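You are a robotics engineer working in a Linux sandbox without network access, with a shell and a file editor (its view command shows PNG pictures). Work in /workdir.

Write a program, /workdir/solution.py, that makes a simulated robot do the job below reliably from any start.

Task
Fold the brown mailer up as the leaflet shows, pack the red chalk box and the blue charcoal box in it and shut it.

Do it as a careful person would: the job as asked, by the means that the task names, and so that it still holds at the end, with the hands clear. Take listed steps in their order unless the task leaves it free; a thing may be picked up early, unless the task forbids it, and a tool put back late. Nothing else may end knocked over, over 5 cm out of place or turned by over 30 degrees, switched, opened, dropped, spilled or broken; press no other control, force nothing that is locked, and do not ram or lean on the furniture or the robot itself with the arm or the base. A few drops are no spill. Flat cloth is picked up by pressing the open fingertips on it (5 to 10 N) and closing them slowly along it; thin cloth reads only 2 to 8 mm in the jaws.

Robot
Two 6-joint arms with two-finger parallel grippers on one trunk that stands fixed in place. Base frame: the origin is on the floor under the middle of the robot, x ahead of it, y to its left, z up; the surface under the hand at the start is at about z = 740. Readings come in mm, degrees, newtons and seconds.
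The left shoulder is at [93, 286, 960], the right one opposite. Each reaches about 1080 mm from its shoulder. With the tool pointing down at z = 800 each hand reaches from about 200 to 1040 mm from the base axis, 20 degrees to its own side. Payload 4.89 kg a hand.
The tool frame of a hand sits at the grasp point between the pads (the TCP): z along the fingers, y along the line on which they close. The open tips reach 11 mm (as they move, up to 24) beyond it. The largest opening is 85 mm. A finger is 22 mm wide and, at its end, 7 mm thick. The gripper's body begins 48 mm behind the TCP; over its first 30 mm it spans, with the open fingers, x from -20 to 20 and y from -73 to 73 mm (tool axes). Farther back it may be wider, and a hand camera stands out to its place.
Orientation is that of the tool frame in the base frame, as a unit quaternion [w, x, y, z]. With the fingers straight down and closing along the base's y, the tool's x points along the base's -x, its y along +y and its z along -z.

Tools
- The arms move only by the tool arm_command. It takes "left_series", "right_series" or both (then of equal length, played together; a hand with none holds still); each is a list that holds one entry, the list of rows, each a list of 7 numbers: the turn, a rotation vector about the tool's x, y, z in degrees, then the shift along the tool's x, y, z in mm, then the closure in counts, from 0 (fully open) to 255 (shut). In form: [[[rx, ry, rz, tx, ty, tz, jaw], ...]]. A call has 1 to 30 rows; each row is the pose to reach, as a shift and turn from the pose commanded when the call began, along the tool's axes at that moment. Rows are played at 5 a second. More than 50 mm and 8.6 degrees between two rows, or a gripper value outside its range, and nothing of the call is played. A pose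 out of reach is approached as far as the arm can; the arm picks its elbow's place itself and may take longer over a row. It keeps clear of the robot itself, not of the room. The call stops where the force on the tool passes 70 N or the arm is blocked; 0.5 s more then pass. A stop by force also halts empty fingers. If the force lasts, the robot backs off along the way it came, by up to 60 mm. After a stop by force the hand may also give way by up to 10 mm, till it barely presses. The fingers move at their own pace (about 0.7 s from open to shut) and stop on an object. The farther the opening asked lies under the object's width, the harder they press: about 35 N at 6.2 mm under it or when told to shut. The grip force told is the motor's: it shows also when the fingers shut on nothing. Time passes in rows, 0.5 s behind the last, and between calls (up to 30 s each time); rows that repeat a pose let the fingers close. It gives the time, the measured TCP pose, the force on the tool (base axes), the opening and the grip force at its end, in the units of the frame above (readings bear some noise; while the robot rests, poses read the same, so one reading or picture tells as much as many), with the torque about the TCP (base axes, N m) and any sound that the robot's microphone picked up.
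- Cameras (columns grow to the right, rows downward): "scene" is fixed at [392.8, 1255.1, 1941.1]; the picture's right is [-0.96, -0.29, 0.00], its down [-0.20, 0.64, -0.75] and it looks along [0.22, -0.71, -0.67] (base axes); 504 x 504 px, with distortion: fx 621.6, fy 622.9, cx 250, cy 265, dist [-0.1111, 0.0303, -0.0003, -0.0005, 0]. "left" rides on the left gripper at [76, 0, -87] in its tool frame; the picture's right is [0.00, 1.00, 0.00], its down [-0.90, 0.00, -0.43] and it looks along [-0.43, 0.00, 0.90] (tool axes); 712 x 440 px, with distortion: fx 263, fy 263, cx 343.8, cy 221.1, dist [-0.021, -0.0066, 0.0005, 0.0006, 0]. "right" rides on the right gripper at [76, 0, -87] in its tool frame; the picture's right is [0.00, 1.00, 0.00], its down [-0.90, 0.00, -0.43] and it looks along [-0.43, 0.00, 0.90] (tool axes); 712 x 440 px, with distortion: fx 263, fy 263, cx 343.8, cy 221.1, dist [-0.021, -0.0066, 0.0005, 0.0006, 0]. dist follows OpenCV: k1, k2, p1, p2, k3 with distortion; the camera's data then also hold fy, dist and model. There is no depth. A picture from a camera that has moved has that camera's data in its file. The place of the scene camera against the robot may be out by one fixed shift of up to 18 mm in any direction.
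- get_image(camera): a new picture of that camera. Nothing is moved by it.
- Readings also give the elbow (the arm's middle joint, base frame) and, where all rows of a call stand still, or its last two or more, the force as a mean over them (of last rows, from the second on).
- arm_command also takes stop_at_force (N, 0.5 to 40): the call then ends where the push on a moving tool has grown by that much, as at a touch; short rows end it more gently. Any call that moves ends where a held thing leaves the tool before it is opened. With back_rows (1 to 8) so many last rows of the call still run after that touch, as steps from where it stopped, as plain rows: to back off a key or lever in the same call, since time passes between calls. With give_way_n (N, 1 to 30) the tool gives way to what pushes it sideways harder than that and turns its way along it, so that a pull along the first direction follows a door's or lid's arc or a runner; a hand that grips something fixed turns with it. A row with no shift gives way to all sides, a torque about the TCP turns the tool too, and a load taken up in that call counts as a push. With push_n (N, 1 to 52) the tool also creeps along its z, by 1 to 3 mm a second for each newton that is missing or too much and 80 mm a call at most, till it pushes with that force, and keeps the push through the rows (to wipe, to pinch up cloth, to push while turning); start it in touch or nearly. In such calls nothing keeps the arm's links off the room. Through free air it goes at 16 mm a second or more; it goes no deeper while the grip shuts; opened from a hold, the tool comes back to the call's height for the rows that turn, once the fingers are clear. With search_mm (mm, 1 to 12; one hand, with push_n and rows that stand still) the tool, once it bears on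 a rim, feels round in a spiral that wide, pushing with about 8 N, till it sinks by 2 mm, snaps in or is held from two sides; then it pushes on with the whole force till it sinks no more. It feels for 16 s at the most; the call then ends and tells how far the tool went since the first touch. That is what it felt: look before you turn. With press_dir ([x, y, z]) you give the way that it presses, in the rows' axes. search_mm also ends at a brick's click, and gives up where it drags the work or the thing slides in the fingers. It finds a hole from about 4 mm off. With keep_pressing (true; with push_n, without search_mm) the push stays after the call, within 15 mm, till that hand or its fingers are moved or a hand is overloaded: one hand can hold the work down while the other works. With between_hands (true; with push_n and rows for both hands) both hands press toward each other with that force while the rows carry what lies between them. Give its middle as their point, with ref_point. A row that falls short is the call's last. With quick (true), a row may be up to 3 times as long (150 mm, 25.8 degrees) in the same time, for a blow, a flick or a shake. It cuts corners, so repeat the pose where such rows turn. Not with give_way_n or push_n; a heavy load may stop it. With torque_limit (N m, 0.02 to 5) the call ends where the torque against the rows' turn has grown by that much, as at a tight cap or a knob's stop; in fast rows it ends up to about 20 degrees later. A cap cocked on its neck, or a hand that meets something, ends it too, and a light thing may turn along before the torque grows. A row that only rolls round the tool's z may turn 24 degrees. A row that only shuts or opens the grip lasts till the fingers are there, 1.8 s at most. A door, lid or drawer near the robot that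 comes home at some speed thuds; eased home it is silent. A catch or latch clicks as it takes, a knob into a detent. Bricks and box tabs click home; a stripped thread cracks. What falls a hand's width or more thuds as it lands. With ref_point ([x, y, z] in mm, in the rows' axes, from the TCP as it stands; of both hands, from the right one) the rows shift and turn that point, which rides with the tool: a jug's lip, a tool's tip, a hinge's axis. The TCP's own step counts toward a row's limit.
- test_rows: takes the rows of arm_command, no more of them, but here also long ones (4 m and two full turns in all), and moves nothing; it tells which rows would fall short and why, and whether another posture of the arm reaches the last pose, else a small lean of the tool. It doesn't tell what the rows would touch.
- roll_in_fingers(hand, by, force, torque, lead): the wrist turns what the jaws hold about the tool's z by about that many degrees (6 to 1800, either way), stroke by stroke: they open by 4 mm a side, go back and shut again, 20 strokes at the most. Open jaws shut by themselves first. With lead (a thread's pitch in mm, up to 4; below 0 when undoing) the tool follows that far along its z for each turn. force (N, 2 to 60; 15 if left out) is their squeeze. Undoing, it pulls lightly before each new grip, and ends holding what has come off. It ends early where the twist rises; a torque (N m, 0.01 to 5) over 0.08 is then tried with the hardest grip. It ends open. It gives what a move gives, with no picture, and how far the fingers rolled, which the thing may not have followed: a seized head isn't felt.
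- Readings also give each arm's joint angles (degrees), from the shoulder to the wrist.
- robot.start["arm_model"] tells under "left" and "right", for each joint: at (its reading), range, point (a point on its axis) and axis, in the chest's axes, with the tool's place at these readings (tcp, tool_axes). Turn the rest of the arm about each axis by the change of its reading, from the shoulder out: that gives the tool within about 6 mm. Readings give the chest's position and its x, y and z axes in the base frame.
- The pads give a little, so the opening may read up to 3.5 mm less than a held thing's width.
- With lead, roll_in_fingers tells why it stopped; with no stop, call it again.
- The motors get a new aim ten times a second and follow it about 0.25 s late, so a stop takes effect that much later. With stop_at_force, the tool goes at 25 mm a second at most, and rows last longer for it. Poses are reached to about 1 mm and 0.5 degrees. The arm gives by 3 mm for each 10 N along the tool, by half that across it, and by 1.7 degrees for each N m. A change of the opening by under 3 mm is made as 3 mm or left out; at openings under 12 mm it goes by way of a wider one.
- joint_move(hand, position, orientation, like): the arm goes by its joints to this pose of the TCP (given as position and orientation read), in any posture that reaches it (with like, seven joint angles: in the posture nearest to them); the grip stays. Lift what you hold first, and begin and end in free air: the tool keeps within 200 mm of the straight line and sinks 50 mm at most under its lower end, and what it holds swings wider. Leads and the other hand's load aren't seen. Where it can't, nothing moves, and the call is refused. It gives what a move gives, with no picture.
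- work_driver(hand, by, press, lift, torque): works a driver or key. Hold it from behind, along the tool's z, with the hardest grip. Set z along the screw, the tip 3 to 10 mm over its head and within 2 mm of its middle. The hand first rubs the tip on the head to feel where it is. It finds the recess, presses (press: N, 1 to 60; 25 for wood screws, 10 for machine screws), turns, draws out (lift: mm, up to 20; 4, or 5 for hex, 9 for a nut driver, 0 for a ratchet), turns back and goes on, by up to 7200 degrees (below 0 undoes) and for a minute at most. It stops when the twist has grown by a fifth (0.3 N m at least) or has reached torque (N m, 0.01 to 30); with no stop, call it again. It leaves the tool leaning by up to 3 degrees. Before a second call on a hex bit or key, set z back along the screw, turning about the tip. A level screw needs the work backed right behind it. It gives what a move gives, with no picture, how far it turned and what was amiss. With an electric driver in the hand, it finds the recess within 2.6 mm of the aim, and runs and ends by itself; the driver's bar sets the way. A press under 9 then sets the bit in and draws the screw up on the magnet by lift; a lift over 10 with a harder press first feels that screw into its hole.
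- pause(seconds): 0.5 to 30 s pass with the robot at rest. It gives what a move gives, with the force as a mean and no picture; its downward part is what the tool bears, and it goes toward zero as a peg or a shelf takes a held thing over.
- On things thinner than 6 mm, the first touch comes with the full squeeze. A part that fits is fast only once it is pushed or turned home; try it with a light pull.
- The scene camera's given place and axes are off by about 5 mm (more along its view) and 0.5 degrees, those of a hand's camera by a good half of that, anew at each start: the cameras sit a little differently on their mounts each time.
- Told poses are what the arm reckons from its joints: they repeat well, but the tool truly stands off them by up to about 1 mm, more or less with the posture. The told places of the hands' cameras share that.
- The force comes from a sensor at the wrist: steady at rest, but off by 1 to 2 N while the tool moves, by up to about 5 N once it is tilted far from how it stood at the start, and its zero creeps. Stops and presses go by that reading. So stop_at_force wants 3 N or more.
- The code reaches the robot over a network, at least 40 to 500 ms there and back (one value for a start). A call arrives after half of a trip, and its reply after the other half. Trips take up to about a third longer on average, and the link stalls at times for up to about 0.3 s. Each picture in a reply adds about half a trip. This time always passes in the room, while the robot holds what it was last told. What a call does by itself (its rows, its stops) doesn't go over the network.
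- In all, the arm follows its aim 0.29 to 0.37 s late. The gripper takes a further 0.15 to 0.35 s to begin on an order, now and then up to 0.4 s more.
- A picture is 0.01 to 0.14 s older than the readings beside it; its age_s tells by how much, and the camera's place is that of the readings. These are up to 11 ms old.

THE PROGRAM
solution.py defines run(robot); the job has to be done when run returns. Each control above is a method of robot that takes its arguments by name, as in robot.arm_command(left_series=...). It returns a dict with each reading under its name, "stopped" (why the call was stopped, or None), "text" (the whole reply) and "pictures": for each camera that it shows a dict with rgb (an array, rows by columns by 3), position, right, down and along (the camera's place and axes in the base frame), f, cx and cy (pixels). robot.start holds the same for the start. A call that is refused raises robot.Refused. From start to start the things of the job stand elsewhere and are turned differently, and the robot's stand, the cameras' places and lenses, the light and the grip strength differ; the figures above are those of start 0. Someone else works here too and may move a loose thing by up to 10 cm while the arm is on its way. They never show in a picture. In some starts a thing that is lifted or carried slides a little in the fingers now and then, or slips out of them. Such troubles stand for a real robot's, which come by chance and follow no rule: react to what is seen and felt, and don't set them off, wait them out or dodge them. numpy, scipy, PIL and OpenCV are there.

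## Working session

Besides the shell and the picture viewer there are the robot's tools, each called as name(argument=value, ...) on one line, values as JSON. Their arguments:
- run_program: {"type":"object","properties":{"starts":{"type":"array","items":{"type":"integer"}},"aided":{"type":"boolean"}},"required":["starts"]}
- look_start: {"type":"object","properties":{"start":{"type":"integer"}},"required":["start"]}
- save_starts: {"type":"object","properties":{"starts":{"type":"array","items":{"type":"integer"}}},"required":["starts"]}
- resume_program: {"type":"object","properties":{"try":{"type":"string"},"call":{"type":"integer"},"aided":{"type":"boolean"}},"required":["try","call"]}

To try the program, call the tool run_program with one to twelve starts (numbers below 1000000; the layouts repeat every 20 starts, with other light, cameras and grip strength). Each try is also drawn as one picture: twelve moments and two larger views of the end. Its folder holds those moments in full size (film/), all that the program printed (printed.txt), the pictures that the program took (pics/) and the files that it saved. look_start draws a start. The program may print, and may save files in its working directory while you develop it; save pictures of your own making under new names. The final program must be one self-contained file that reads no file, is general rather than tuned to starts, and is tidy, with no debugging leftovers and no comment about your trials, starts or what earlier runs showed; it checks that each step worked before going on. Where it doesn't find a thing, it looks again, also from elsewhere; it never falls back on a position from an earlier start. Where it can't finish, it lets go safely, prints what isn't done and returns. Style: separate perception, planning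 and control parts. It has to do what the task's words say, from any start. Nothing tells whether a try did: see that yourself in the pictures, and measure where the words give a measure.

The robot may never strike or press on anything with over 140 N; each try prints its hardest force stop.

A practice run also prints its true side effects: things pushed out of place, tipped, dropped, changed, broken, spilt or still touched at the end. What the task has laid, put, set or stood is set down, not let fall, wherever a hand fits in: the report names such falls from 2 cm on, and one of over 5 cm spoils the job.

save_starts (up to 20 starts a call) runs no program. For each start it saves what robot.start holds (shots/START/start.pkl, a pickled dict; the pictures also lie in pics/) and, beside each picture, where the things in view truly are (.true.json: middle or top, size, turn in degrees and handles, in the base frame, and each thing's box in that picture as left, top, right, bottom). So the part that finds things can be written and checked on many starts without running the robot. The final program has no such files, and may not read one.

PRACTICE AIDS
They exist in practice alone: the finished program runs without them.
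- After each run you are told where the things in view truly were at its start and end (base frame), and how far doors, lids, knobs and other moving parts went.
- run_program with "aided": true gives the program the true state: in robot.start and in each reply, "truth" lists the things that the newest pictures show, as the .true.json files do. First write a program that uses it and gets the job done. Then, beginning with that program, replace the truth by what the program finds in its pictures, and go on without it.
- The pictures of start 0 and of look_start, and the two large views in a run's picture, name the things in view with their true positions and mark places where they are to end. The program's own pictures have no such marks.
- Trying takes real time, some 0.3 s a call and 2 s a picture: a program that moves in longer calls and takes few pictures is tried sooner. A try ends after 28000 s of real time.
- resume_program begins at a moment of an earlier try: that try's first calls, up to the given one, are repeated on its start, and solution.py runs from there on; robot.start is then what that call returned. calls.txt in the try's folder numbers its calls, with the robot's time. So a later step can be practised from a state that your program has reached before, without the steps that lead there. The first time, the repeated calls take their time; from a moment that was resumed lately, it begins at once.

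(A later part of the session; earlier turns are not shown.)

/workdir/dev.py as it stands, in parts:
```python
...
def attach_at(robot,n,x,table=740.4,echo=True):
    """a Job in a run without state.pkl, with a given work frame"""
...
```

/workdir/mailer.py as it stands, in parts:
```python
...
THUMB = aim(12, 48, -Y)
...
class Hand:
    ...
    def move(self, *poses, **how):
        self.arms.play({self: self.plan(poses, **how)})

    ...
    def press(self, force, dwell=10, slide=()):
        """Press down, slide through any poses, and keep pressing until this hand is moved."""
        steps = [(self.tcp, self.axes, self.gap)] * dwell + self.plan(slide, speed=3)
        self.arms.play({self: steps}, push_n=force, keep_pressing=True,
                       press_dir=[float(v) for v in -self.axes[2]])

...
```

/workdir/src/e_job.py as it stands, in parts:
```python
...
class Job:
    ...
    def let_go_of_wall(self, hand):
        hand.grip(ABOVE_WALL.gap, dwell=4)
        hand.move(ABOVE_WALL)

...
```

resume_program(try="062_start25", call=177, aided=true)

```text
start 25: the program ran to its end; ended at 469 s after 0 calls; force stops 1, the hardest at 70 N; side effects: order mailer right side is still touched; order mailer right inner is still touched; order mailer left side is still touched; order mailer left inner is still touched; picture: runs/065_start25/film.png
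truly, at the start (base frame, mm): brown mailer middle [748.0, 190.0, 741.0], turned -126.0 degrees; red chalk box middle [852.0, -102.0, 748.0], turned -128.0 degrees; brown mailer inside top [752.0, 188.0, 743.0], turned -126.0 degrees; blue charcoal box middle [719.0, 442.0, 748.0], turned 44.0 degrees; brown mailer left front ear middle [746.0, 324.0, 741.0], turned to -0.0 degrees (shut 90.0, open 0.0); brown mailer front wall middle [683.0, 237.0, 741.0], turned to 0.0 degrees (shut 90.0, open 0.0); brown mailer left outer wall middle [817.0, 286.0, 741.0], turned to -0.0 degrees (shut 90.0, open 0.0); brown mailer left wall top middle [835.0, 312.0, 741.0], turned to -0.0 degrees (shut 90.0, open 0.0); brown mailer left inner wall middle [854.0, 338.0, 741.0], turned to -0.0 degrees (shut 90.0, open 0.0); brown mailer right front ear middle [621.0, 149.0, 741.0], turned to -0.0 degrees (shut 90.0, open 0.0); brown mailer left back ear middle [875.0, 232.0, 741.0], turned to 0.0 degrees (shut 90.0, open 0.0); brown mailer right outer wall middle [680.0, 95.0, 741.0], turned to -0.0 degrees (shut 90.0, open 0.0); brown mailer back wall middle [814.0, 144.0, 741.0], turned to -0.0 degrees (shut 90.0, open 0.0); brown mailer right wall top middle [661.0, 68.0, 741.0], turned to -0.0 degrees (shut 90.0, open 0.0)
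truly, at the end (base frame, mm): brown mailer middle [609.0, -1.0, 746.0], turned -89.0 degrees; red chalk box middle [705.0, -361.0, 748.0], turned -176.0 degrees; brown mailer inside top [613.0, -1.0, 748.0], turned -89.0 degrees; blue charcoal box middle [719.0, 442.0, 748.0], turned 44.0 degrees; brown mailer left wall top middle [611.0, 82.0, 806.0], turned to 97.2 degrees (shut 90.0, open 0.0); brown mailer right front ear middle [582.0, -87.0, 774.0], turned to 90.0 degrees (shut 90.0, open 0.0); brown mailer right inner wall middle [611.0, -83.0, 774.0], turned to 86.3 degrees (shut 90.0, open 0.0); brown mailer right outer wall middle [612.0, -90.0, 774.0], turned to 90.4 degrees (shut 90.0, open 0.0); brown mailer right wall top middle [613.0, -86.0, 802.0], turned to 94.2 degrees (shut 90.0, open 0.0); brown mailer left inner wall middle [611.0, 52.0, 797.0], turned to 8.3 degrees (shut 90.0, open 0.0); brown mailer left outer wall middle [609.0, 87.0, 778.0], turned to 90.4 degrees (shut 90.0, open 0.0); brown mailer left front ear middle [579.0, 83.0, 778.0], turned to 90.0 degrees (shut 90.0, open 0.0); brown mailer left back ear middle [639.0, 84.0, 775.0], turned to 90.0 degrees (shut 90.0, open 0.0); brown mailer left lid wing middle [669.0, 96.0, 854.0], turned to 0.0 degrees (shut 90.0, open 0.0); brown mailer front wall middle [558.0, -2.0, 778.0], turned to 88.5 degrees (shut 90.0, open 0.0); brown mailer right lid wing middle [668.0, -100.0, 849.0], turned to 9.5 degrees (shut 90.0, open 0.0)
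truly, parts that move: brown mailer left front ear turns from 90 (shut) to 0 (open) degrees: -0 at the start, -0 to 90 on the way, 90 at the end; brown mailer front wall turns from 90 (shut) to 0 (open) degrees: 0 at the start, 0 to 88.5 on the way, 88.5 at the end; brown mailer left outer wall turns from 90 (shut) to 0 (open) degrees: -0 at the start, -0 to 90.4 on the way, 90.4 at the end; brown mailer left wall top turns from 90 (shut) to 0 (open) degrees: -0 at the start, -0 to 97.2 on the way, 97.2 at the end; brown mailer left inner wall turns from 90 (shut) to 0 (open) degrees: -0 at the start, -0 to 8.3 on the way, 8.3 at the end; brown mailer right front ear turns from 90 (shut) to 0 (open) degrees: -0 at the start, -0 to 90 on the way, 90 at the end; brown mailer left back ear turns from 90 (shut) to 0 (open) degrees: 0 at the start, 0 to 90 on the way, 90 at the end; brown mailer right outer wall turns from 90 (shut) to 0 (open) degrees: -0 at the start, -0 to 90.4 on the way, 90.4 at the end
F=88 M=(1,-4,6,1,4) blue=(-442,107,8,134,0) lbe=90 lfe=90 lin=8 lout=90 ltop=97 red=(361,93,8,-86,0) rfe=90 rin=86 rout=90 rtop=94 rwing=10
right [85.  -5.7 24.6] 10.0 [-2.4 -2.1  2.3]
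left [67.6 -4.5 53.9] 44.8 [-1.5  3.3 -2.3]
2, 0.0, 0.973, 0.002]
right_ft_force: [-2.4, -2.1, 2.3]
right_torque: [0.0, -0.06, 0.14]
right_width: 10.0
right_gripper_force: 7.3
right_joint angles: [23.8, 35.5, 0.0, 116.1, 176.6, 100.3, 21.5]
right_elbow: [283.0, -313.9, 1306.0]
left joints allow a turn about the tool's z of: [200.0, -150.0]
chest position: [0.0, 0.1, 960.1]
chest axes: [[1.0, 0.0, 0.0], [0.0, 1.0, -0.0001], [0.0, 0.0001, 1.0]]
stops so far: 1, the hardest at 70 N
stopped in row 2 (right hand): the force on the tool passed its limit at 70 N (the readings are from after the stop); the commanded pose is now the measured one
```

resume_program(try="062_start25", call=178, aided=true)

```text
start 25: the program ran to its end; ended at 471 s after 0 calls; force stops 1, the hardest at 70 N; side effects: order mailer left side is still touched; order mailer left inner is still touched; picture: runs/066_start25/film.png
truly, at the start (base frame, mm): brown mailer middle [748.0, 190.0, 741.0], turned -126.0 degrees; red chalk box middle [852.0, -102.0, 748.0], turned -128.0 degrees; brown mailer inside top [752.0, 188.0, 743.0], turned -126.0 degrees; blue charcoal box middle [719.0, 442.0, 748.0], turned 44.0 degrees; brown mailer left front ear middle [746.0, 324.0, 741.0], turned to -0.0 degrees (shut 90.0, open 0.0); brown mailer front wall middle [683.0, 237.0, 741.0], turned to 0.0 degrees (shut 90.0, open 0.0); brown mailer left outer wall middle [817.0, 286.0, 741.0], turned to -0.0 degrees (shut 90.0, open 0.0); brown mailer left wall top middle [835.0, 312.0, 741.0], turned to -0.0 degrees (shut 90.0, open 0.0); brown mailer left inner wall middle [854.0, 338.0, 741.0], turned to -0.0 degrees (shut 90.0, open 0.0); brown mailer right front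 ear middle [621.0, 149.0, 741.0], turned to -0.0 degrees (shut 90.0, open 0.0); brown mailer left back ear middle [875.0, 232.0, 741.0], turned to 0.0 degrees (shut 90.0, open 0.0); brown mailer right outer wall middle [680.0, 95.0, 741.0], turned to -0.0 degrees (shut 90.0, open 0.0); brown mailer back wall middle [814.0, 144.0, 741.0], turned to -0.0 degrees (shut 90.0, open 0.0); brown mailer right wall top middle [661.0, 68.0, 741.0], turned to -0.0 degrees (shut 90.0, open 0.0)
truly, at the end (base frame, mm): brown mailer middle [613.0, -6.0, 742.0], turned -89.0 degrees; red chalk box middle [705.0, -361.0, 748.0], turned -176.0 degrees; brown mailer inside top [617.0, -6.0, 743.0], turned -89.0 degrees; blue charcoal box middle [719.0, 442.0, 748.0], turned 44.0 degrees; brown mailer left wall top middle [610.0, 82.0, 800.0], turned to 92.0 degrees (shut 90.0, open 0.0); brown mailer right wall top middle [613.0, -92.0, 800.0], turned to 92.8 degrees (shut 90.0, open 0.0); brown mailer right front ear middle [584.0, -92.0, 769.0], turned to 89.4 degrees (shut 90.0, open 0.0); brown mailer right inner wall middle [614.0, -88.0, 771.0], turned to 86.5 degrees (shut 90.0, open 0.0); brown mailer right outer wall middle [614.0, -95.0, 771.0], turned to 89.5 degrees (shut 90.0, open 0.0); brown mailer left inner wall middle [611.0, 51.0, 798.0], turned to 6.7 degrees (shut 90.0, open 0.0); brown mailer left outer wall middle [610.0, 84.0, 771.0], turned to 86.1 degrees (shut 90.0, open 0.0); brown mailer left front ear middle [581.0, 78.0, 769.0], turned to 89.1 degrees (shut 90.0, open 0.0); brown mailer left back ear middle [640.0, 80.0, 771.0], turned to 89.1 degrees (shut 90.0, open 0.0); brown mailer left lid wing middle [664.0, 93.0, 851.0], turned to 0.0 degrees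 (shut 90.0, open 0.0); brown mailer front wall middle [560.0, -7.0, 770.0], turned to 88.5 degrees (shut 90.0, open 0.0); brown mailer right lid wing middle [664.0, -103.0, 851.0], turned to 9.5 degrees (shut 90.0, open 0.0)
truly, parts that move: brown mailer left front ear turns from 90 (shut) to 0 (open) degrees: -0 at the start, -0 to 90 on the way, 89.1 at the end; brown mailer front wall turns from 90 (shut) to 0 (open) degrees: 0 at the start, 0 to 88.5 on the way, 88.5 at the end; brown mailer left outer wall turns from 90 (shut) to 0 (open) degrees: -0 at the start, -0 to 90.4 on the way, 86.1 at the end; brown mailer left wall top turns from 90 (shut) to 0 (open) degrees: -0 at the start, -0 to 97.2 on the way, 92 at the end; brown mailer left inner wall turns from 90 (shut) to 0 (open) degrees: -0 at the start, -0 to 8.3 on the way, 6.7 at the end; brown mailer right front ear turns from 90 (shut) to 0 (open) degrees: -0 at the start, -0 to 90 on the way, 89.4 at the end; brown mailer left back ear turns from 90 (shut) to 0 (open) degrees: 0 at the start, 0 to 90 on the way, 89.1 at the end; brown mailer right outer wall turns from 90 (shut) to 0 (open) degrees: -0 at the start, -0 to 90.4 on the way, 89.5 at the end
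F=88 M=(6,1,2,1,1) blue=(-442,107,8,134,0) lbe=89 lfe=89 lin=7 lout=86 ltop=92 red=(361,93,8,-86,0) rfe=89 rin=86 rout=90 rtop=93 rwing=10
right [84.6 -6.3 25.8] 26.3 [-0.1  0.1  0.7]
left [67.  -4.6 54.6] 44.0 [-1.9  0.2 -0.7]
, 0.0, 120.7, 185.8, 81.2, 24.7]
left_elbow: [280.1, 344.0, 1316.1]
right_position: [595.1, -84.6, 787.2]
right_orientation: [0.232, 0.004, 0.973, 0.002]
right_ft_force: [-0.1, 0.1, 0.7]
right_mean force: [-0.07, -0.3, 0.93]
right_torque: [0.0, 0.06, 0.0]
right_width: 26.3
right_gripper_force: 0.1
right_joint angles: [23.9, 35.6, 0.0, 115.9, 176.2, 100.5, 22.1]
right_elbow: [283.0, -313.1, 1306.0]
right joints allow a turn about the tool's z of: [150.0, -190.0]
chest position: [0.0, 0.1, 960.1]
chest axes: [[1.0, 0.0, 0.0], [0.0, 1.0, 0.0], [0.0, 0.0, 1.0]]
stops so far: 1, the hardest at 70 N
```

```bash
cd /workdir
sed -n 139,178p runs/062_start41/calls.txt | awk '{printf "%s:%s(%.1f) ", $1,$2,$2-p; p=$2}'; cat > t.py <<'EOF'
import dev
M=dev.M
def run(robot):
    job,spy=dev.attach_at(robot,174,622)
    print(robot.start['text'][-200:])
EOF
```

```text
139:383.8(383.8) 140:385.3(1.5) 141:386.5(1.2) 142:389.3(2.8) 143:391.4(2.1) 144:395.0(3.6) 145:398.6(3.6) 146:399.7(1.1) 147:403.5(3.8) 148:404.4(0.9) 149:406.9(2.5) 150:408.3(1.4) 151:409.6(1.3) 152:413.2(3.6) 153:414.3(1.1) 154:417.1(2.8) 155:419.8(2.7) 156:423.4(3.6) 157:424.6(1.2) 158:427.5(2.9) 159:428.6(1.1) 160:430.2(1.6) 161:433.0(2.8) 162:435.1(2.1) 163:436.8(1.7) 164:440.4(3.6) 165:442.5(2.1) 166:444.8(2.3) 167:446.0(1.2) 168:448.5(2.5) 169:451.1(2.6) 170:453.0(1.9) 171:454.5(1.5) 172:459.0(4.5) 173:460.1(1.1) 174:462.9(2.8) 175:465.0(2.1) 176:471.8(6.8) 
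```

resume_program(try="062_start41", call=162, aided=true)

```text
start 41: the program ran to its end; ended at 435 s after 0 calls; force stops 0; side effects: order mailer right side is still touched; order mailer right inner is still touched; picture: runs/067_start41/film.png
truly, at the start (base frame, mm): brown mailer middle [764.0, -29.0, 741.0], turned 2.0 degrees; red chalk box middle [774.0, -286.0, 748.0], turned -113.0 degrees; brown mailer inside top [764.0, -25.0, 743.0], turned 2.0 degrees; blue charcoal box middle [804.0, 297.0, 748.0], turned 180.0 degrees; brown mailer left lid wing middle [661.0, 127.0, 741.0], turned to 0.0 degrees (shut 90.0, open 0.0); brown mailer left front ear middle [659.0, -112.0, 741.0], turned to -0.0 degrees (shut 90.0, open 0.0); brown mailer left inner wall middle [583.0, -35.0, 741.0], turned to -0.0 degrees (shut 90.0, open 0.0); brown mailer left wall top middle [614.0, -34.0, 741.0], turned to -0.0 degrees (shut 90.0, open 0.0); brown mailer tuck flap middle [757.0, 205.0, 741.0], turned to -0.0 degrees (shut 90.0, open 0.0); brown mailer left outer wall middle [647.0, -33.0, 741.0], turned to -0.0 degrees (shut 90.0, open 0.0); brown mailer left back ear middle [654.0, 46.0, 741.0], turned to 0.0 degrees (shut 90.0, open 0.0); brown mailer lid middle [759.0, 130.0, 741.0], turned to -0.0 degrees (shut 90.0, open 0.0); brown mailer front wall middle [767.0, -109.0, 741.0], turned to 0.0 degrees (shut 90.0, open 0.0); brown mailer back wall middle [762.0, 51.0, 741.0], turned to -0.0 degrees (shut 90.0, open 0.0)
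truly, at the end (base frame, mm): brown mailer middle [609.0, 0.0, 741.0], turned -90.0 degrees; red chalk box middle [695.0, -370.0, 748.0], turned -180.0 degrees; brown mailer inside top [613.0, 0.0, 743.0], turned -90.0 degrees; blue charcoal box middle [804.0, 297.0, 748.0], turned 180.0 degrees; brown mailer right wall top middle [609.0, -85.0, 799.0], turned to 94.8 degrees (shut 90.0, open 0.0); brown mailer right inner wall middle [609.0, -82.0, 771.0], turned to 85.6 degrees (shut 90.0, open 0.0); brown mailer right outer wall middle [609.0, -88.0, 771.0], turned to 89.6 degrees (shut 90.0, open 0.0); brown mailer right front ear middle [579.0, -85.0, 770.0], turned to 89.4 degrees (shut 90.0, open 0.0); brown mailer right back ear middle [639.0, -85.0, 770.0], turned to 89.4 degrees (shut 90.0, open 0.0); brown mailer right lid wing middle [661.0, -98.0, 850.0], turned to 12.9 degrees (shut 90.0, open 0.0); brown mailer front wall middle [557.0, 0.0, 770.0], turned to 88.0 degrees (shut 90.0, open 0.0); brown mailer left inner wall middle [609.0, 130.0, 817.0], turned to 1.2 degrees (shut 90.0, open 0.0); brown mailer back wall middle [662.0, 0.0, 771.0], turned to 88.0 degrees (shut 90.0, open 0.0); brown mailer left lid wing middle [666.0, 98.0, 850.0], turned to 0.0 degrees (shut 90.0, open 0.0); brown mailer lid middle [666.0, 0.0, 849.0], turned to -1.4 degrees (shut 90.0, open 0.0); brown mailer left wall top middle [609.0, 130.0, 786.0], turned to 44.2 degrees (shut 90.0, open 0.0)
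truly, parts that move: brown mailer left lid wing turns from 90 (shut) to 0 (open) degrees: 0 at the start, 0 to 0 on the way, 0 at the end; brown mailer left front ear turns from 90 (shut) to 0 (open) degrees: -0 at the start, -17 to 143.4 on the way, 83.1 at the end; brown mailer left inner wall turns from 90 (shut) to 0 (open) degrees: -0 at the start, -0 to 11.8 on the way, 1.2 at the end; brown mailer left wall top turns from 90 (shut) to 0 (open) degrees: -0 at the start, -0 to 82.1 on the way, 44.2 at the end; brown mailer tuck flap turns from 90 (shut) to 0 (open) degrees: -0 at the start, -0.1 to -0 on the way, -0.1 at the end; brown mailer left outer wall turns from 90 (shut) to 0 (open) degrees: -0 at the start, -0.2 to 86.8 on the way, 45.7 at the end; brown mailer left back ear turns from 90 (shut) to 0 (open) degrees: 0 at the start, -28.1 to 148 on the way, 84.1 at the end; brown mailer lid turns from 90 (shut) to 0 (open) degrees: -0 at the start, -4.4 to 4.4 on the way, -1.4 at the end
B=88 F=88 M=(0,-13,1,0,0) blue=(-297,182,8,-90,0) lid=-1 lin=1 ltop=44 rbe=89 red=(370,73,8,-90,0) rfe=89 rin=86 rout=90 rtop=95 rwing=13
right [ 84.6 -15.3  26. ] 9.7 [0.2 0.2 2.5]
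left [180.  -20.2 140.2] 0.0 [-1.5 -0.7  0.2]
elbow: [282.9, -314.0, 1305.8]
left joints allow a turn about the tool's z of: [180.0, -160.0]
chest position: [-0.1, 0.1, 960.0]
chest axes: [[1.0, 0.0, 0.0001], [0.0, 1.0, 0.0], [-0.0001, 0.0, 1.0]]
```

```bash
cd /workdir && cat > t.py <<'EOF'
import dev
M=dev.M
def run(robot):
    job,spy=dev.attach_at(robot,169,612.7)
    job.right.gap=job.left.gap=7
    job.let_go_of_wall(job.right)
    h=job.right; H=M.HOLD_FAR_WALL
    for p in H.approach:
        h.move(p,speed=30)
    h.press(25)
EOF
```

```text
(no output)
```

resume_program(try="062_start41", call=169, aided=true)

```text
start 41: the program ran to its end; ended at 464 s after 8 calls; force stops 0; side effects: order mailer lid is still touched; order mailer left side is still touched; order mailer left roll is still touched; order mailer left inner is still touched; picture: runs/068_start41/film.png
truly, at the start (base frame, mm): brown mailer middle [764.0, -29.0, 741.0], turned 2.0 degrees; red chalk box middle [774.0, -286.0, 748.0], turned -113.0 degrees; brown mailer inside top [764.0, -25.0, 743.0], turned 2.0 degrees; blue charcoal box middle [804.0, 297.0, 748.0], turned 180.0 degrees; brown mailer left lid wing middle [661.0, 127.0, 741.0], turned to 0.0 degrees (shut 90.0, open 0.0); brown mailer left front ear middle [659.0, -112.0, 741.0], turned to -0.0 degrees (shut 90.0, open 0.0); brown mailer left inner wall middle [583.0, -35.0, 741.0], turned to -0.0 degrees (shut 90.0, open 0.0); brown mailer left wall top middle [614.0, -34.0, 741.0], turned to -0.0 degrees (shut 90.0, open 0.0); brown mailer tuck flap middle [757.0, 205.0, 741.0], turned to -0.0 degrees (shut 90.0, open 0.0); brown mailer left outer wall middle [647.0, -33.0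, 741.0], turned to -0.0 degrees (shut 90.0, open 0.0); brown mailer left back ear middle [654.0, 46.0, 741.0], turned to 0.0 degrees (shut 90.0, open 0.0); brown mailer lid middle [759.0, 130.0, 741.0], turned to -0.0 degrees (shut 90.0, open 0.0); brown mailer front wall middle [767.0, -109.0, 741.0], turned to 0.0 degrees (shut 90.0, open 0.0); brown mailer back wall middle [762.0, 51.0, 741.0], turned to -0.0 degrees (shut 90.0, open 0.0)
truly, at the end (base frame, mm): brown mailer middle [608.0, -1.0, 745.0], turned -90.0 degrees; red chalk box middle [695.0, -370.0, 748.0], turned -180.0 degrees; brown mailer inside top [612.0, -1.0, 746.0], turned -90.0 degrees; blue charcoal box middle [804.0, 297.0, 748.0], turned 180.0 degrees; brown mailer left outer wall middle [609.0, 88.0, 774.0], turned to 89.6 degrees (shut 90.0, open 0.0); brown mailer left inner wall middle [609.0, 81.0, 774.0], turned to 84.8 degrees (shut 90.0, open 0.0); brown mailer left front ear middle [580.0, 84.0, 775.0], turned to 89.4 degrees (shut 90.0, open 0.0); brown mailer left wall top middle [611.0, 84.0, 802.0], turned to 95.6 degrees (shut 90.0, open 0.0); brown mailer left back ear middle [639.0, 84.0, 771.0], turned to 89.4 degrees (shut 90.0, open 0.0); brown mailer left lid wing middle [673.0, 98.0, 849.0], turned to 0.0 degrees (shut 90.0, open 0.0); brown mailer lid middle [673.0, -1.0, 848.0], turned to -3.9 degrees (shut 90.0, open 0.0); brown mailer back wall middle [662.0, -1.0, 770.0], turned to 88.3 degrees (shut 90.0, open 0.0); brown mailer front wall middle [558.0, -1.0, 777.0], turned to 89.2 degrees (shut 90.0, open 0.0); brown mailer tuck flap middle [686.0, 0.0, 923.0], turned to -0.1 degrees (shut 90.0, open 0.0); brown mailer right wall top middle [612.0, -86.0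, 803.0], turned to 93.5 degrees (shut 90.0, open 0.0); brown mailer right inner wall middle [610.0, -82.0, 774.0], turned to 85.8 degrees (shut 90.0, open 0.0)
truly, parts that move: brown mailer left lid wing turns from 90 (shut) to 0 (open) degrees: 0 at the start, 0 to 0 on the way, 0 at the end; brown mailer left front ear turns from 90 (shut) to 0 (open) degrees: -0 at the start, -0 to 90 on the way, 89.4 at the end; brown mailer left inner wall turns from 90 (shut) to 0 (open) degrees: -0 at the start, -0 to 109.5 on the way, 84.8 at the end; brown mailer left wall top turns from 90 (shut) to 0 (open) degrees: -0 at the start, -0 to 99.4 on the way, 95.6 at the end; brown mailer tuck flap turns from 90 (shut) to 0 (open) degrees: -0 at the start, -0.1 to -0 on the way, -0.1 at the end; brown mailer left outer wall turns from 90 (shut) to 0 (open) degrees: -0 at the start, -0 to 90.4 on the way, 89.6 at the end; brown mailer left back ear turns from 90 (shut) to 0 (open) degrees: 0 at the start, 0 to 90 on the way, 89.4 at the end; brown mailer lid turns from 90 (shut) to 0 (open) degrees: -0 at the start, -5.4 to -0 on the way, -3.9 at the end
F=88 M=(0,-4,4,0,1) blue=(-297,191,8,-90,0) lbe=90 lfe=90 lin=110 lout=90 ltop=71 red=(370,82,8,-90,0) rfe=90 rin=86 rout=90 rtop=95 rwing=13
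right [85.8 -5.9 26.6] 9.7 [-0.7  3.   1.5]
left [85.1 -6.3 25.6] 9.7 [-1.3 -3.1 -2.2]
#170 t453.0 let_go_of_wall.grip r:F[-0.5  0.  -0.5] w31.7 g0.1 | M=(0,-4,6,0,0) lin=109 rfe=89 rtop=94 
#171 t454.4 let_go_of_wall r:F[-0.6 -0.1 -0.6] w31.7 g0.1 | B=88 
#172 t456.3  r:F[-1.3  0.4 -2.9] w0.0 g30.2 |  
#173 t457.8  r:F[-1.   0.4 -2.5] w0.0 g30.1 | lid=-1 
#174 t459.1  r:F[-2.1  0.  -2.3] w0.0 g30.2 | M=(0,-3,6,1,0) lid=-5 ltop=72 
#175 t460.3  r:F[-1.4  0.2 -2.4] w0.0 g29.4 | M=(0,-5,6,0,4) lid=-2 lin=108 
#176 t461.2  r:F[-1.4  0.6 -1.9] w0.0 g30.1 | M=(1,-5,6,0,4) 
#177 t464.0 press r:F[-6.4 -2.9 23.1] w0.0 g30.3 | F=89 M=(1,-5,5,0,4) lbe=89 lfe=89 lid=-4 lin=85 ltop=96 heard: click
```

```bash
cd /workdir
cat > t.py <<'EOF'
import dev
M=dev.M
def run(robot):
    job,spy=dev.attach_at(robot,174,612.7)
    print(robot.start['text'][-200:])
EOF
cat clr.py; sed -n 1,200p geo.py | grep -n "^def \|^#" 
```

```text
"""dev: clearance of right-hand poses (work frame) against the folded tray and the left holder"""
import numpy as np, geo, mailer as M
from geo import V
def G(p,box=None):
    g=geo.hand(p.tcp,p.axes,p.gap+(2.5 if box else 0))
    if box: g['BOX']=geo.box(np.array(p.tip)+p.axes[:,2]*-1.5,V(box.length/2,box.width/2,8.5),p.axes)
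    return g
def mirror(g): return {k:v*(-1,1,1) for k,v in g.items()}
def tray(lid=-35,tuck=80,wing=91):
    A={'front wall':88,'back wall':88,'lid':lid,'tuck flap':tuck}
    for w in('left','right'): A.update({w+' front ear':90,w+' back ear':90,w+' lid wing':wing,w+' outer wall':90,w+' wall top':90,w+' inner wall':90})
    return {k:v for k,v in geo.mailer(A).items() if 'ear' not in k and k!='base'}
def path(ps,n=6):
    from scipy.spatial.transform import Slerp,Rotation as R
    for a,b in zip(ps,ps[1:]):
        sl=Slerp([0,1],R.from_matrix([a.axes,b.axes]))
        for t in np.linspace(0,1,n+1)[1:]:
            yield M.Pose(np.array(a.tip)*(1-t)+np.array(b.tip)*t,sl(t).as_matrix(),b.gap)
def check(ps,box=None,holder=M.WALL_GRIP.opened(9.6),lim=9,n=6,**k):
    T=tray(**k); H=mirror(G(holder)) if holder else {}
    for p in path(ps,n):
        g=G(p,box); c=geo.clear(g,{**T,**{'H'+k:v for k,v in H.items()}},lim)
        if c: print(np.round(p.tip),[(float(a),b,d) for a,b,d in c[:3]])
6:def fk(h,q,full=False):
16:def ik(h,p,R,q=None):
26:def box(c,hs,R=np.eye(3)):
29:def link(a,b,hx,r):
32:def cyl(a,b,r,n=12):
35:def tiplen(w): return 60.9+np.sqrt(57.5**2-(w/2-5.7)**2)+44.5-138.8
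36:def gripper(w):
52:def armparts(h,q):
58:def hand(p,R,w): return {k:v@R.T+p for k,v in gripper(w).items()}
61:def mir(P,sx,sy=1): return [(x*sx,y*sy) for x,y in P]
62:def rect(x0,x1,y0,y1): return [(x0,y0),(x1,y0),(x1,y1),(x0,y1)]
72:def frames(A):
79:def mailer(A,c=np.zeros(3),M=np.eye(3)):
81:def dist(A,B):
86:def clear(A,B,lim=6):
94:def render(groups,eye,at,size=(640,480),f=900):
113:def table(edge): return {'table':box(V(edge+400,0,725),V(400,700,15))}
```

resume_program(try="062_start41", call=172, aided=true)

```text
start 41: the program ran to its end; ended at 459 s after 0 calls; force stops 0; side effects: order mailer lid is still touched; order mailer left side is still touched; order mailer left inner is still touched; picture: runs/069_start41/film.png
truly, at the start (base frame, mm): brown mailer middle [764.0, -29.0, 741.0], turned 2.0 degrees; red chalk box middle [774.0, -286.0, 748.0], turned -113.0 degrees; brown mailer inside top [764.0, -25.0, 743.0], turned 2.0 degrees; blue charcoal box middle [804.0, 297.0, 748.0], turned 180.0 degrees; brown mailer left lid wing middle [661.0, 127.0, 741.0], turned to 0.0 degrees (shut 90.0, open 0.0); brown mailer left front ear middle [659.0, -112.0, 741.0], turned to -0.0 degrees (shut 90.0, open 0.0); brown mailer left inner wall middle [583.0, -35.0, 741.0], turned to -0.0 degrees (shut 90.0, open 0.0); brown mailer left wall top middle [614.0, -34.0, 741.0], turned to -0.0 degrees (shut 90.0, open 0.0); brown mailer tuck flap middle [757.0, 205.0, 741.0], turned to -0.0 degrees (shut 90.0, open 0.0); brown mailer left outer wall middle [647.0, -33.0, 741.0], turned to -0.0 degrees (shut 90.0, open 0.0); brown mailer left back ear middle [654.0, 46.0, 741.0], turned to 0.0 degrees (shut 90.0, open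 0.0); brown mailer lid middle [759.0, 130.0, 741.0], turned to -0.0 degrees (shut 90.0, open 0.0); brown mailer front wall middle [767.0, -109.0, 741.0], turned to 0.0 degrees (shut 90.0, open 0.0); brown mailer back wall middle [762.0, 51.0, 741.0], turned to -0.0 degrees (shut 90.0, open 0.0)
truly, at the end (base frame, mm): brown mailer middle [608.0, 0.0, 746.0], turned -89.0 degrees; red chalk box middle [695.0, -370.0, 748.0], turned -180.0 degrees; brown mailer inside top [612.0, 0.0, 747.0], turned -89.0 degrees; blue charcoal box middle [804.0, 297.0, 748.0], turned 180.0 degrees; brown mailer left inner wall middle [609.0, 82.0, 778.0], turned to 108.3 degrees (shut 90.0, open 0.0); brown mailer left outer wall middle [609.0, 88.0, 776.0], turned to 89.9 degrees (shut 90.0, open 0.0); brown mailer left front ear middle [579.0, 84.0, 776.0], turned to 89.5 degrees (shut 90.0, open 0.0); brown mailer left wall top middle [611.0, 84.0, 805.0], turned to 71.9 degrees (shut 90.0, open 0.0); brown mailer left lid wing middle [671.0, 98.0, 851.0], turned to 0.0 degrees (shut 90.0, open 0.0); brown mailer lid middle [672.0, 0.0, 850.0], turned to -1.7 degrees (shut 90.0, open 0.0); brown mailer front wall middle [558.0, -1.0, 778.0], turned to 88.2 degrees (shut 90.0, open 0.0); brown mailer back wall middle [662.0, 0.0, 772.0], turned to 88.0 degrees (shut 90.0, open 0.0); brown mailer tuck flap middle [681.0, 0.0, 924.0], turned to -0.1 degrees (shut 90.0, open 0.0); brown mailer right wall top middle [613.0, -86.0, 803.0], turned to 93.5 degrees (shut 90.0, open 0.0); brown mailer right inner wall middle [611.0, -82.0, 775.0], turned to 85.8 degrees (shut 90.0, open 0.0); brown mailer right lid wing middle [668.0, -98.0, 850.0], turned to 12.8 degrees (shut 90.0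, open 0.0)
truly, parts that move: brown mailer left lid wing turns from 90 (shut) to 0 (open) degrees: 0 at the start, 0 to 0 on the way, 0 at the end; brown mailer left front ear turns from 90 (shut) to 0 (open) degrees: -0 at the start, -0 to 89.5 on the way, 89.5 at the end; brown mailer left inner wall turns from 90 (shut) to 0 (open) degrees: -0 at the start, -0 to 109.5 on the way, 108.3 at the end; brown mailer left wall top turns from 90 (shut) to 0 (open) degrees: -0 at the start, -0 to 71.9 on the way, 71.9 at the end; brown mailer tuck flap turns from 90 (shut) to 0 (open) degrees: -0 at the start, -0.1 to -0 on the way, -0.1 at the end; brown mailer left outer wall turns from 90 (shut) to 0 (open) degrees: -0 at the start, -0 to 89.9 on the way, 89.9 at the end; brown mailer left back ear turns from 90 (shut) to 0 (open) degrees: 0 at the start, 0 to 89.5 on the way, 89.5 at the end; brown mailer lid turns from 90 (shut) to 0 (open) degrees: -0 at the start, -1.7 to -0 on the way, -1.7 at the end
B=88 F=88 M=(0,-5,6,1,4) blue=(-297,191,8,-90,0) lbe=90 lfe=90 lid=-2 lin=108 lout=90 ltop=72 red=(370,82,8,-90,0) rin=86 rtop=94
right [-82.9  25.5  80. ] 0.0 [-1.1  0.4 -2.7]
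left [84.9 -6.3 25.8] 9.7 [-1.3 -0.3 -0.6]
right_elbow: [321.9, -322.0, 1279.8]
right joints allow a turn about the tool's z of: [140.0, -200.0]
chest position: [-0.0, 0.1, 960.0]
chest axes: [[1.0, 0.0, 0.0], [0.0, 1.0, 0.0], [0.0, 0.0, 1.0]]
```

resume_program(try="062_start41", call=174, aided=true)

```text
start 41: the program ran to its end; ended at 463 s after 0 calls; force stops 0; side effects: order mailer lid is still touched; order mailer left side is still touched; order mailer left inner is still touched; picture: runs/070_start41/film.png
truly, at the start (base frame, mm): brown mailer middle [764.0, -29.0, 741.0], turned 2.0 degrees; red chalk box middle [774.0, -286.0, 748.0], turned -113.0 degrees; brown mailer inside top [764.0, -25.0, 743.0], turned 2.0 degrees; blue charcoal box middle [804.0, 297.0, 748.0], turned 180.0 degrees; brown mailer left lid wing middle [661.0, 127.0, 741.0], turned to 0.0 degrees (shut 90.0, open 0.0); brown mailer left front ear middle [659.0, -112.0, 741.0], turned to -0.0 degrees (shut 90.0, open 0.0); brown mailer left inner wall middle [583.0, -35.0, 741.0], turned to -0.0 degrees (shut 90.0, open 0.0); brown mailer left wall top middle [614.0, -34.0, 741.0], turned to -0.0 degrees (shut 90.0, open 0.0); brown mailer tuck flap middle [757.0, 205.0, 741.0], turned to -0.0 degrees (shut 90.0, open 0.0); brown mailer left outer wall middle [647.0, -33.0, 741.0], turned to -0.0 degrees (shut 90.0, open 0.0); brown mailer left back ear middle [654.0, 46.0, 741.0], turned to 0.0 degrees (shut 90.0, open 0.0); brown mailer lid middle [759.0, 130.0, 741.0], turned to -0.0 degrees (shut 90.0, open 0.0); brown mailer front wall middle [767.0, -109.0, 741.0], turned to 0.0 degrees (shut 90.0, open 0.0); brown mailer back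 wall middle [762.0, 51.0, 741.0], turned to -0.0 degrees (shut 90.0, open 0.0)
truly, at the end (base frame, mm): brown mailer middle [610.0, 2.0, 745.0], turned -88.0 degrees; red chalk box middle [695.0, -370.0, 748.0], turned -180.0 degrees; brown mailer inside top [614.0, 2.0, 747.0], turned -88.0 degrees; blue charcoal box middle [804.0, 297.0, 748.0], turned 180.0 degrees; brown mailer left inner wall middle [610.0, 84.0, 774.0], turned to 85.6 degrees (shut 90.0, open 0.0); brown mailer left outer wall middle [610.0, 91.0, 774.0], turned to 89.6 degrees (shut 90.0, open 0.0); brown mailer left front ear middle [580.0, 86.0, 775.0], turned to 89.4 degrees (shut 90.0, open 0.0); brown mailer left wall top middle [612.0, 87.0, 803.0], turned to 94.9 degrees (shut 90.0, open 0.0); brown mailer left lid wing middle [673.0, 102.0, 849.0], turned to 0.0 degrees (shut 90.0, open 0.0); brown mailer back wall middle [664.0, 4.0, 771.0], turned to 88.3 degrees (shut 90.0, open 0.0); brown mailer lid middle [675.0, 4.0, 849.0], turned to -3.5 degrees (shut 90.0, open 0.0); brown mailer front wall middle [560.0, 1.0, 778.0], turned to 89.2 degrees (shut 90.0, open 0.0); brown mailer tuck flap middle [688.0, 5.0, 923.0], turned to -0.1 degrees (shut 90.0, open 0.0); brown mailer right wall top middle [617.0, -83.0, 803.0], turned to 93.5 degrees (shut 90.0, open 0.0); brown mailer right inner wall middle [614.0, -79.0, 775.0], turned to 85.8 degrees (shut 90.0, open 0.0); brown mailer right outer wall middle [615.0, -86.0, 775.0], turned to 89.5 degrees (shut 90.0, open 0.0)
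truly, parts that move: brown mailer left lid wing turns from 90 (shut) to 0 (open) degrees: 0 at the start, 0 to 0 on the way, 0 at the end; brown mailer left front ear turns from 90 (shut) to 0 (open) degrees: -0 at the start, -0 to 89.5 on the way, 89.4 at the end; brown mailer left inner wall turns from 90 (shut) to 0 (open) degrees: -0 at the start, -0 to 109.5 on the way, 85.6 at the end; brown mailer left wall top turns from 90 (shut) to 0 (open) degrees: -0 at the start, -0 to 94.9 on the way, 94.9 at the end; brown mailer tuck flap turns from 90 (shut) to 0 (open) degrees: -0 at the start, -0.1 to -0 on the way, -0.1 at the end; brown mailer left outer wall turns from 90 (shut) to 0 (open) degrees: -0 at the start, -0 to 89.9 on the way, 89.6 at the end; brown mailer left back ear turns from 90 (shut) to 0 (open) degrees: 0 at the start, 0 to 89.5 on the way, 89.4 at the end; brown mailer lid turns from 90 (shut) to 0 (open) degrees: -0 at the start, -3.5 to -0 on the way, -3.5 at the end
B=88 F=89 M=(-2,-3,5,2,4) blue=(-297,191,8,-90,0) lbe=89 lfe=89 lid=-4 lin=86 lout=90 ltop=95 red=(370,82,8,-90,0) rin=86 rtop=94
right [-81.8  26.9  49.7] 0.0 [-0.7 -7.3  2.3]
left [86.3 -5.8 25.5] 9.9 [-1.8  7.  -4.3]
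[338.0, -317.0, 1264.0]
right joints allow a turn about the tool's z of: [140.0, -200.0]
chest position: [-0.0, 0.1, 960.0]
chest axes: [[1.0, 0.0, 0.0], [0.0, 1.0, 0.0], [0.0, 0.0, 1.0]]
heard: click
```

```bash
cd /workdir
grep -rhoi "stopped in row [0-9]* ([a-z ]*): [^|]\{0,260\}" runs/*/log.txt runs/*/printed.txt 2>/dev/null | sed 's/row [0-9]*/row N/; s/[0-9.]* N/X N/g; s/(left hand)\|(right hand)/(H)/' | cut -c1-230 | sort | uniq -c | sort -rn | head -20
grep -l "limit" runs/*/log.txt runs/*/printed.txt | head -30; grep -rh "backed\|gave way" runs/*/log.txt runs/*/printed.txt | cut -c1-400 | head -5
```

```text
     73 stopped in rowX N (H): the force on the tool changed by as much as was asked; the commanded pose now l
     37 stopped in rowX N (H): the force on the tool changed by as much as was asked; the commanded pose now 
     34 stopped in rowX N (H): the held thing left the tool; the commanded pose is now the measured one
     24 stopped in rowX N (H): the force on the tool changed by as much as was asked; the commanded pose now li
     13 stopped in rowX N (H): TOUCH
      4 stopped in rowX N (H): the force on the tool passed its limit at X N (the readings are from after the stop); the commanded pose is now the measured one
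      4 stopped in rowX N (H): the force on the tool changed by as much as was asked; the commanded pose now lies on the row's line, as far along as the tool got stopped in row 8 (right hand): the force on the tool changed by as much as w
      3 stopped in rowX N (H): the force on the tool passed its limit at X N (the readings are from after the
      2 stopped in rowX N (H): the force on the tool passed its limit at X N (the readings are from after the 
      1 stopped in rowX N (H): the force on the tool passed its limit at X N (the readings are from after the stop); the commanded pose is now the measured one)X Not done: roll the inner walls down, fold the lid's wings, fold the tuck fla
      1 stopped in rowX N (H): the force on the tool passed its limit at X N (the readings are from after the stop); the commanded pose is now the measured one)X Not done: bring the blank to the edge, fold the back wall up, fold the front
      1 stopped in rowX N (H): the force on the tool changed by as much as was asked; the commanded pose now lies on the row's line, as far along as the tool got stopped in row 9 (right hand): the force on the tool changed by as much as w
      1 stopped in rowX N (H): the force on the tool changed by as much as was asked; the commanded pose now lies on the row's line, as far along as the tool got stopped in row 7 (right hand): the force on the tool changed by as much as w
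      1 stopped in rowX N (H): the force on the tool changed by as much as was asked; the commanded pose now lies on the row's line, as far along as the tool got stopped in row 15 (right hand): the force on the tool changed by as much as 
      1 stopped in rowX N (H): the force on the tool changed by as much as was asked; the commanded pose now lies on the row's line, as far along as the tool got stopped in row 12 (right hand): the force on the tool changed by as much as 
      1 stopped in rowX N (H): the force on the tool changed by as much as was asked; the commanded pose now lies on the row's line, as far along as the tool got stopped in row 10 (right hand): the force on the tool changed by as much as 
runs/033_start13/log.txt
runs/033_start14/log.txt
runs/052_start18/log.txt
runs/054_start18/log.txt
runs/055_start18/log.txt
runs/015_start9/printed.txt
runs/046_start18/printed.txt
runs/050_start18/printed.txt
runs/052_start18/printed.txt
runs/062_start25/printed.txt
runs/065_start25/printed.txt
```

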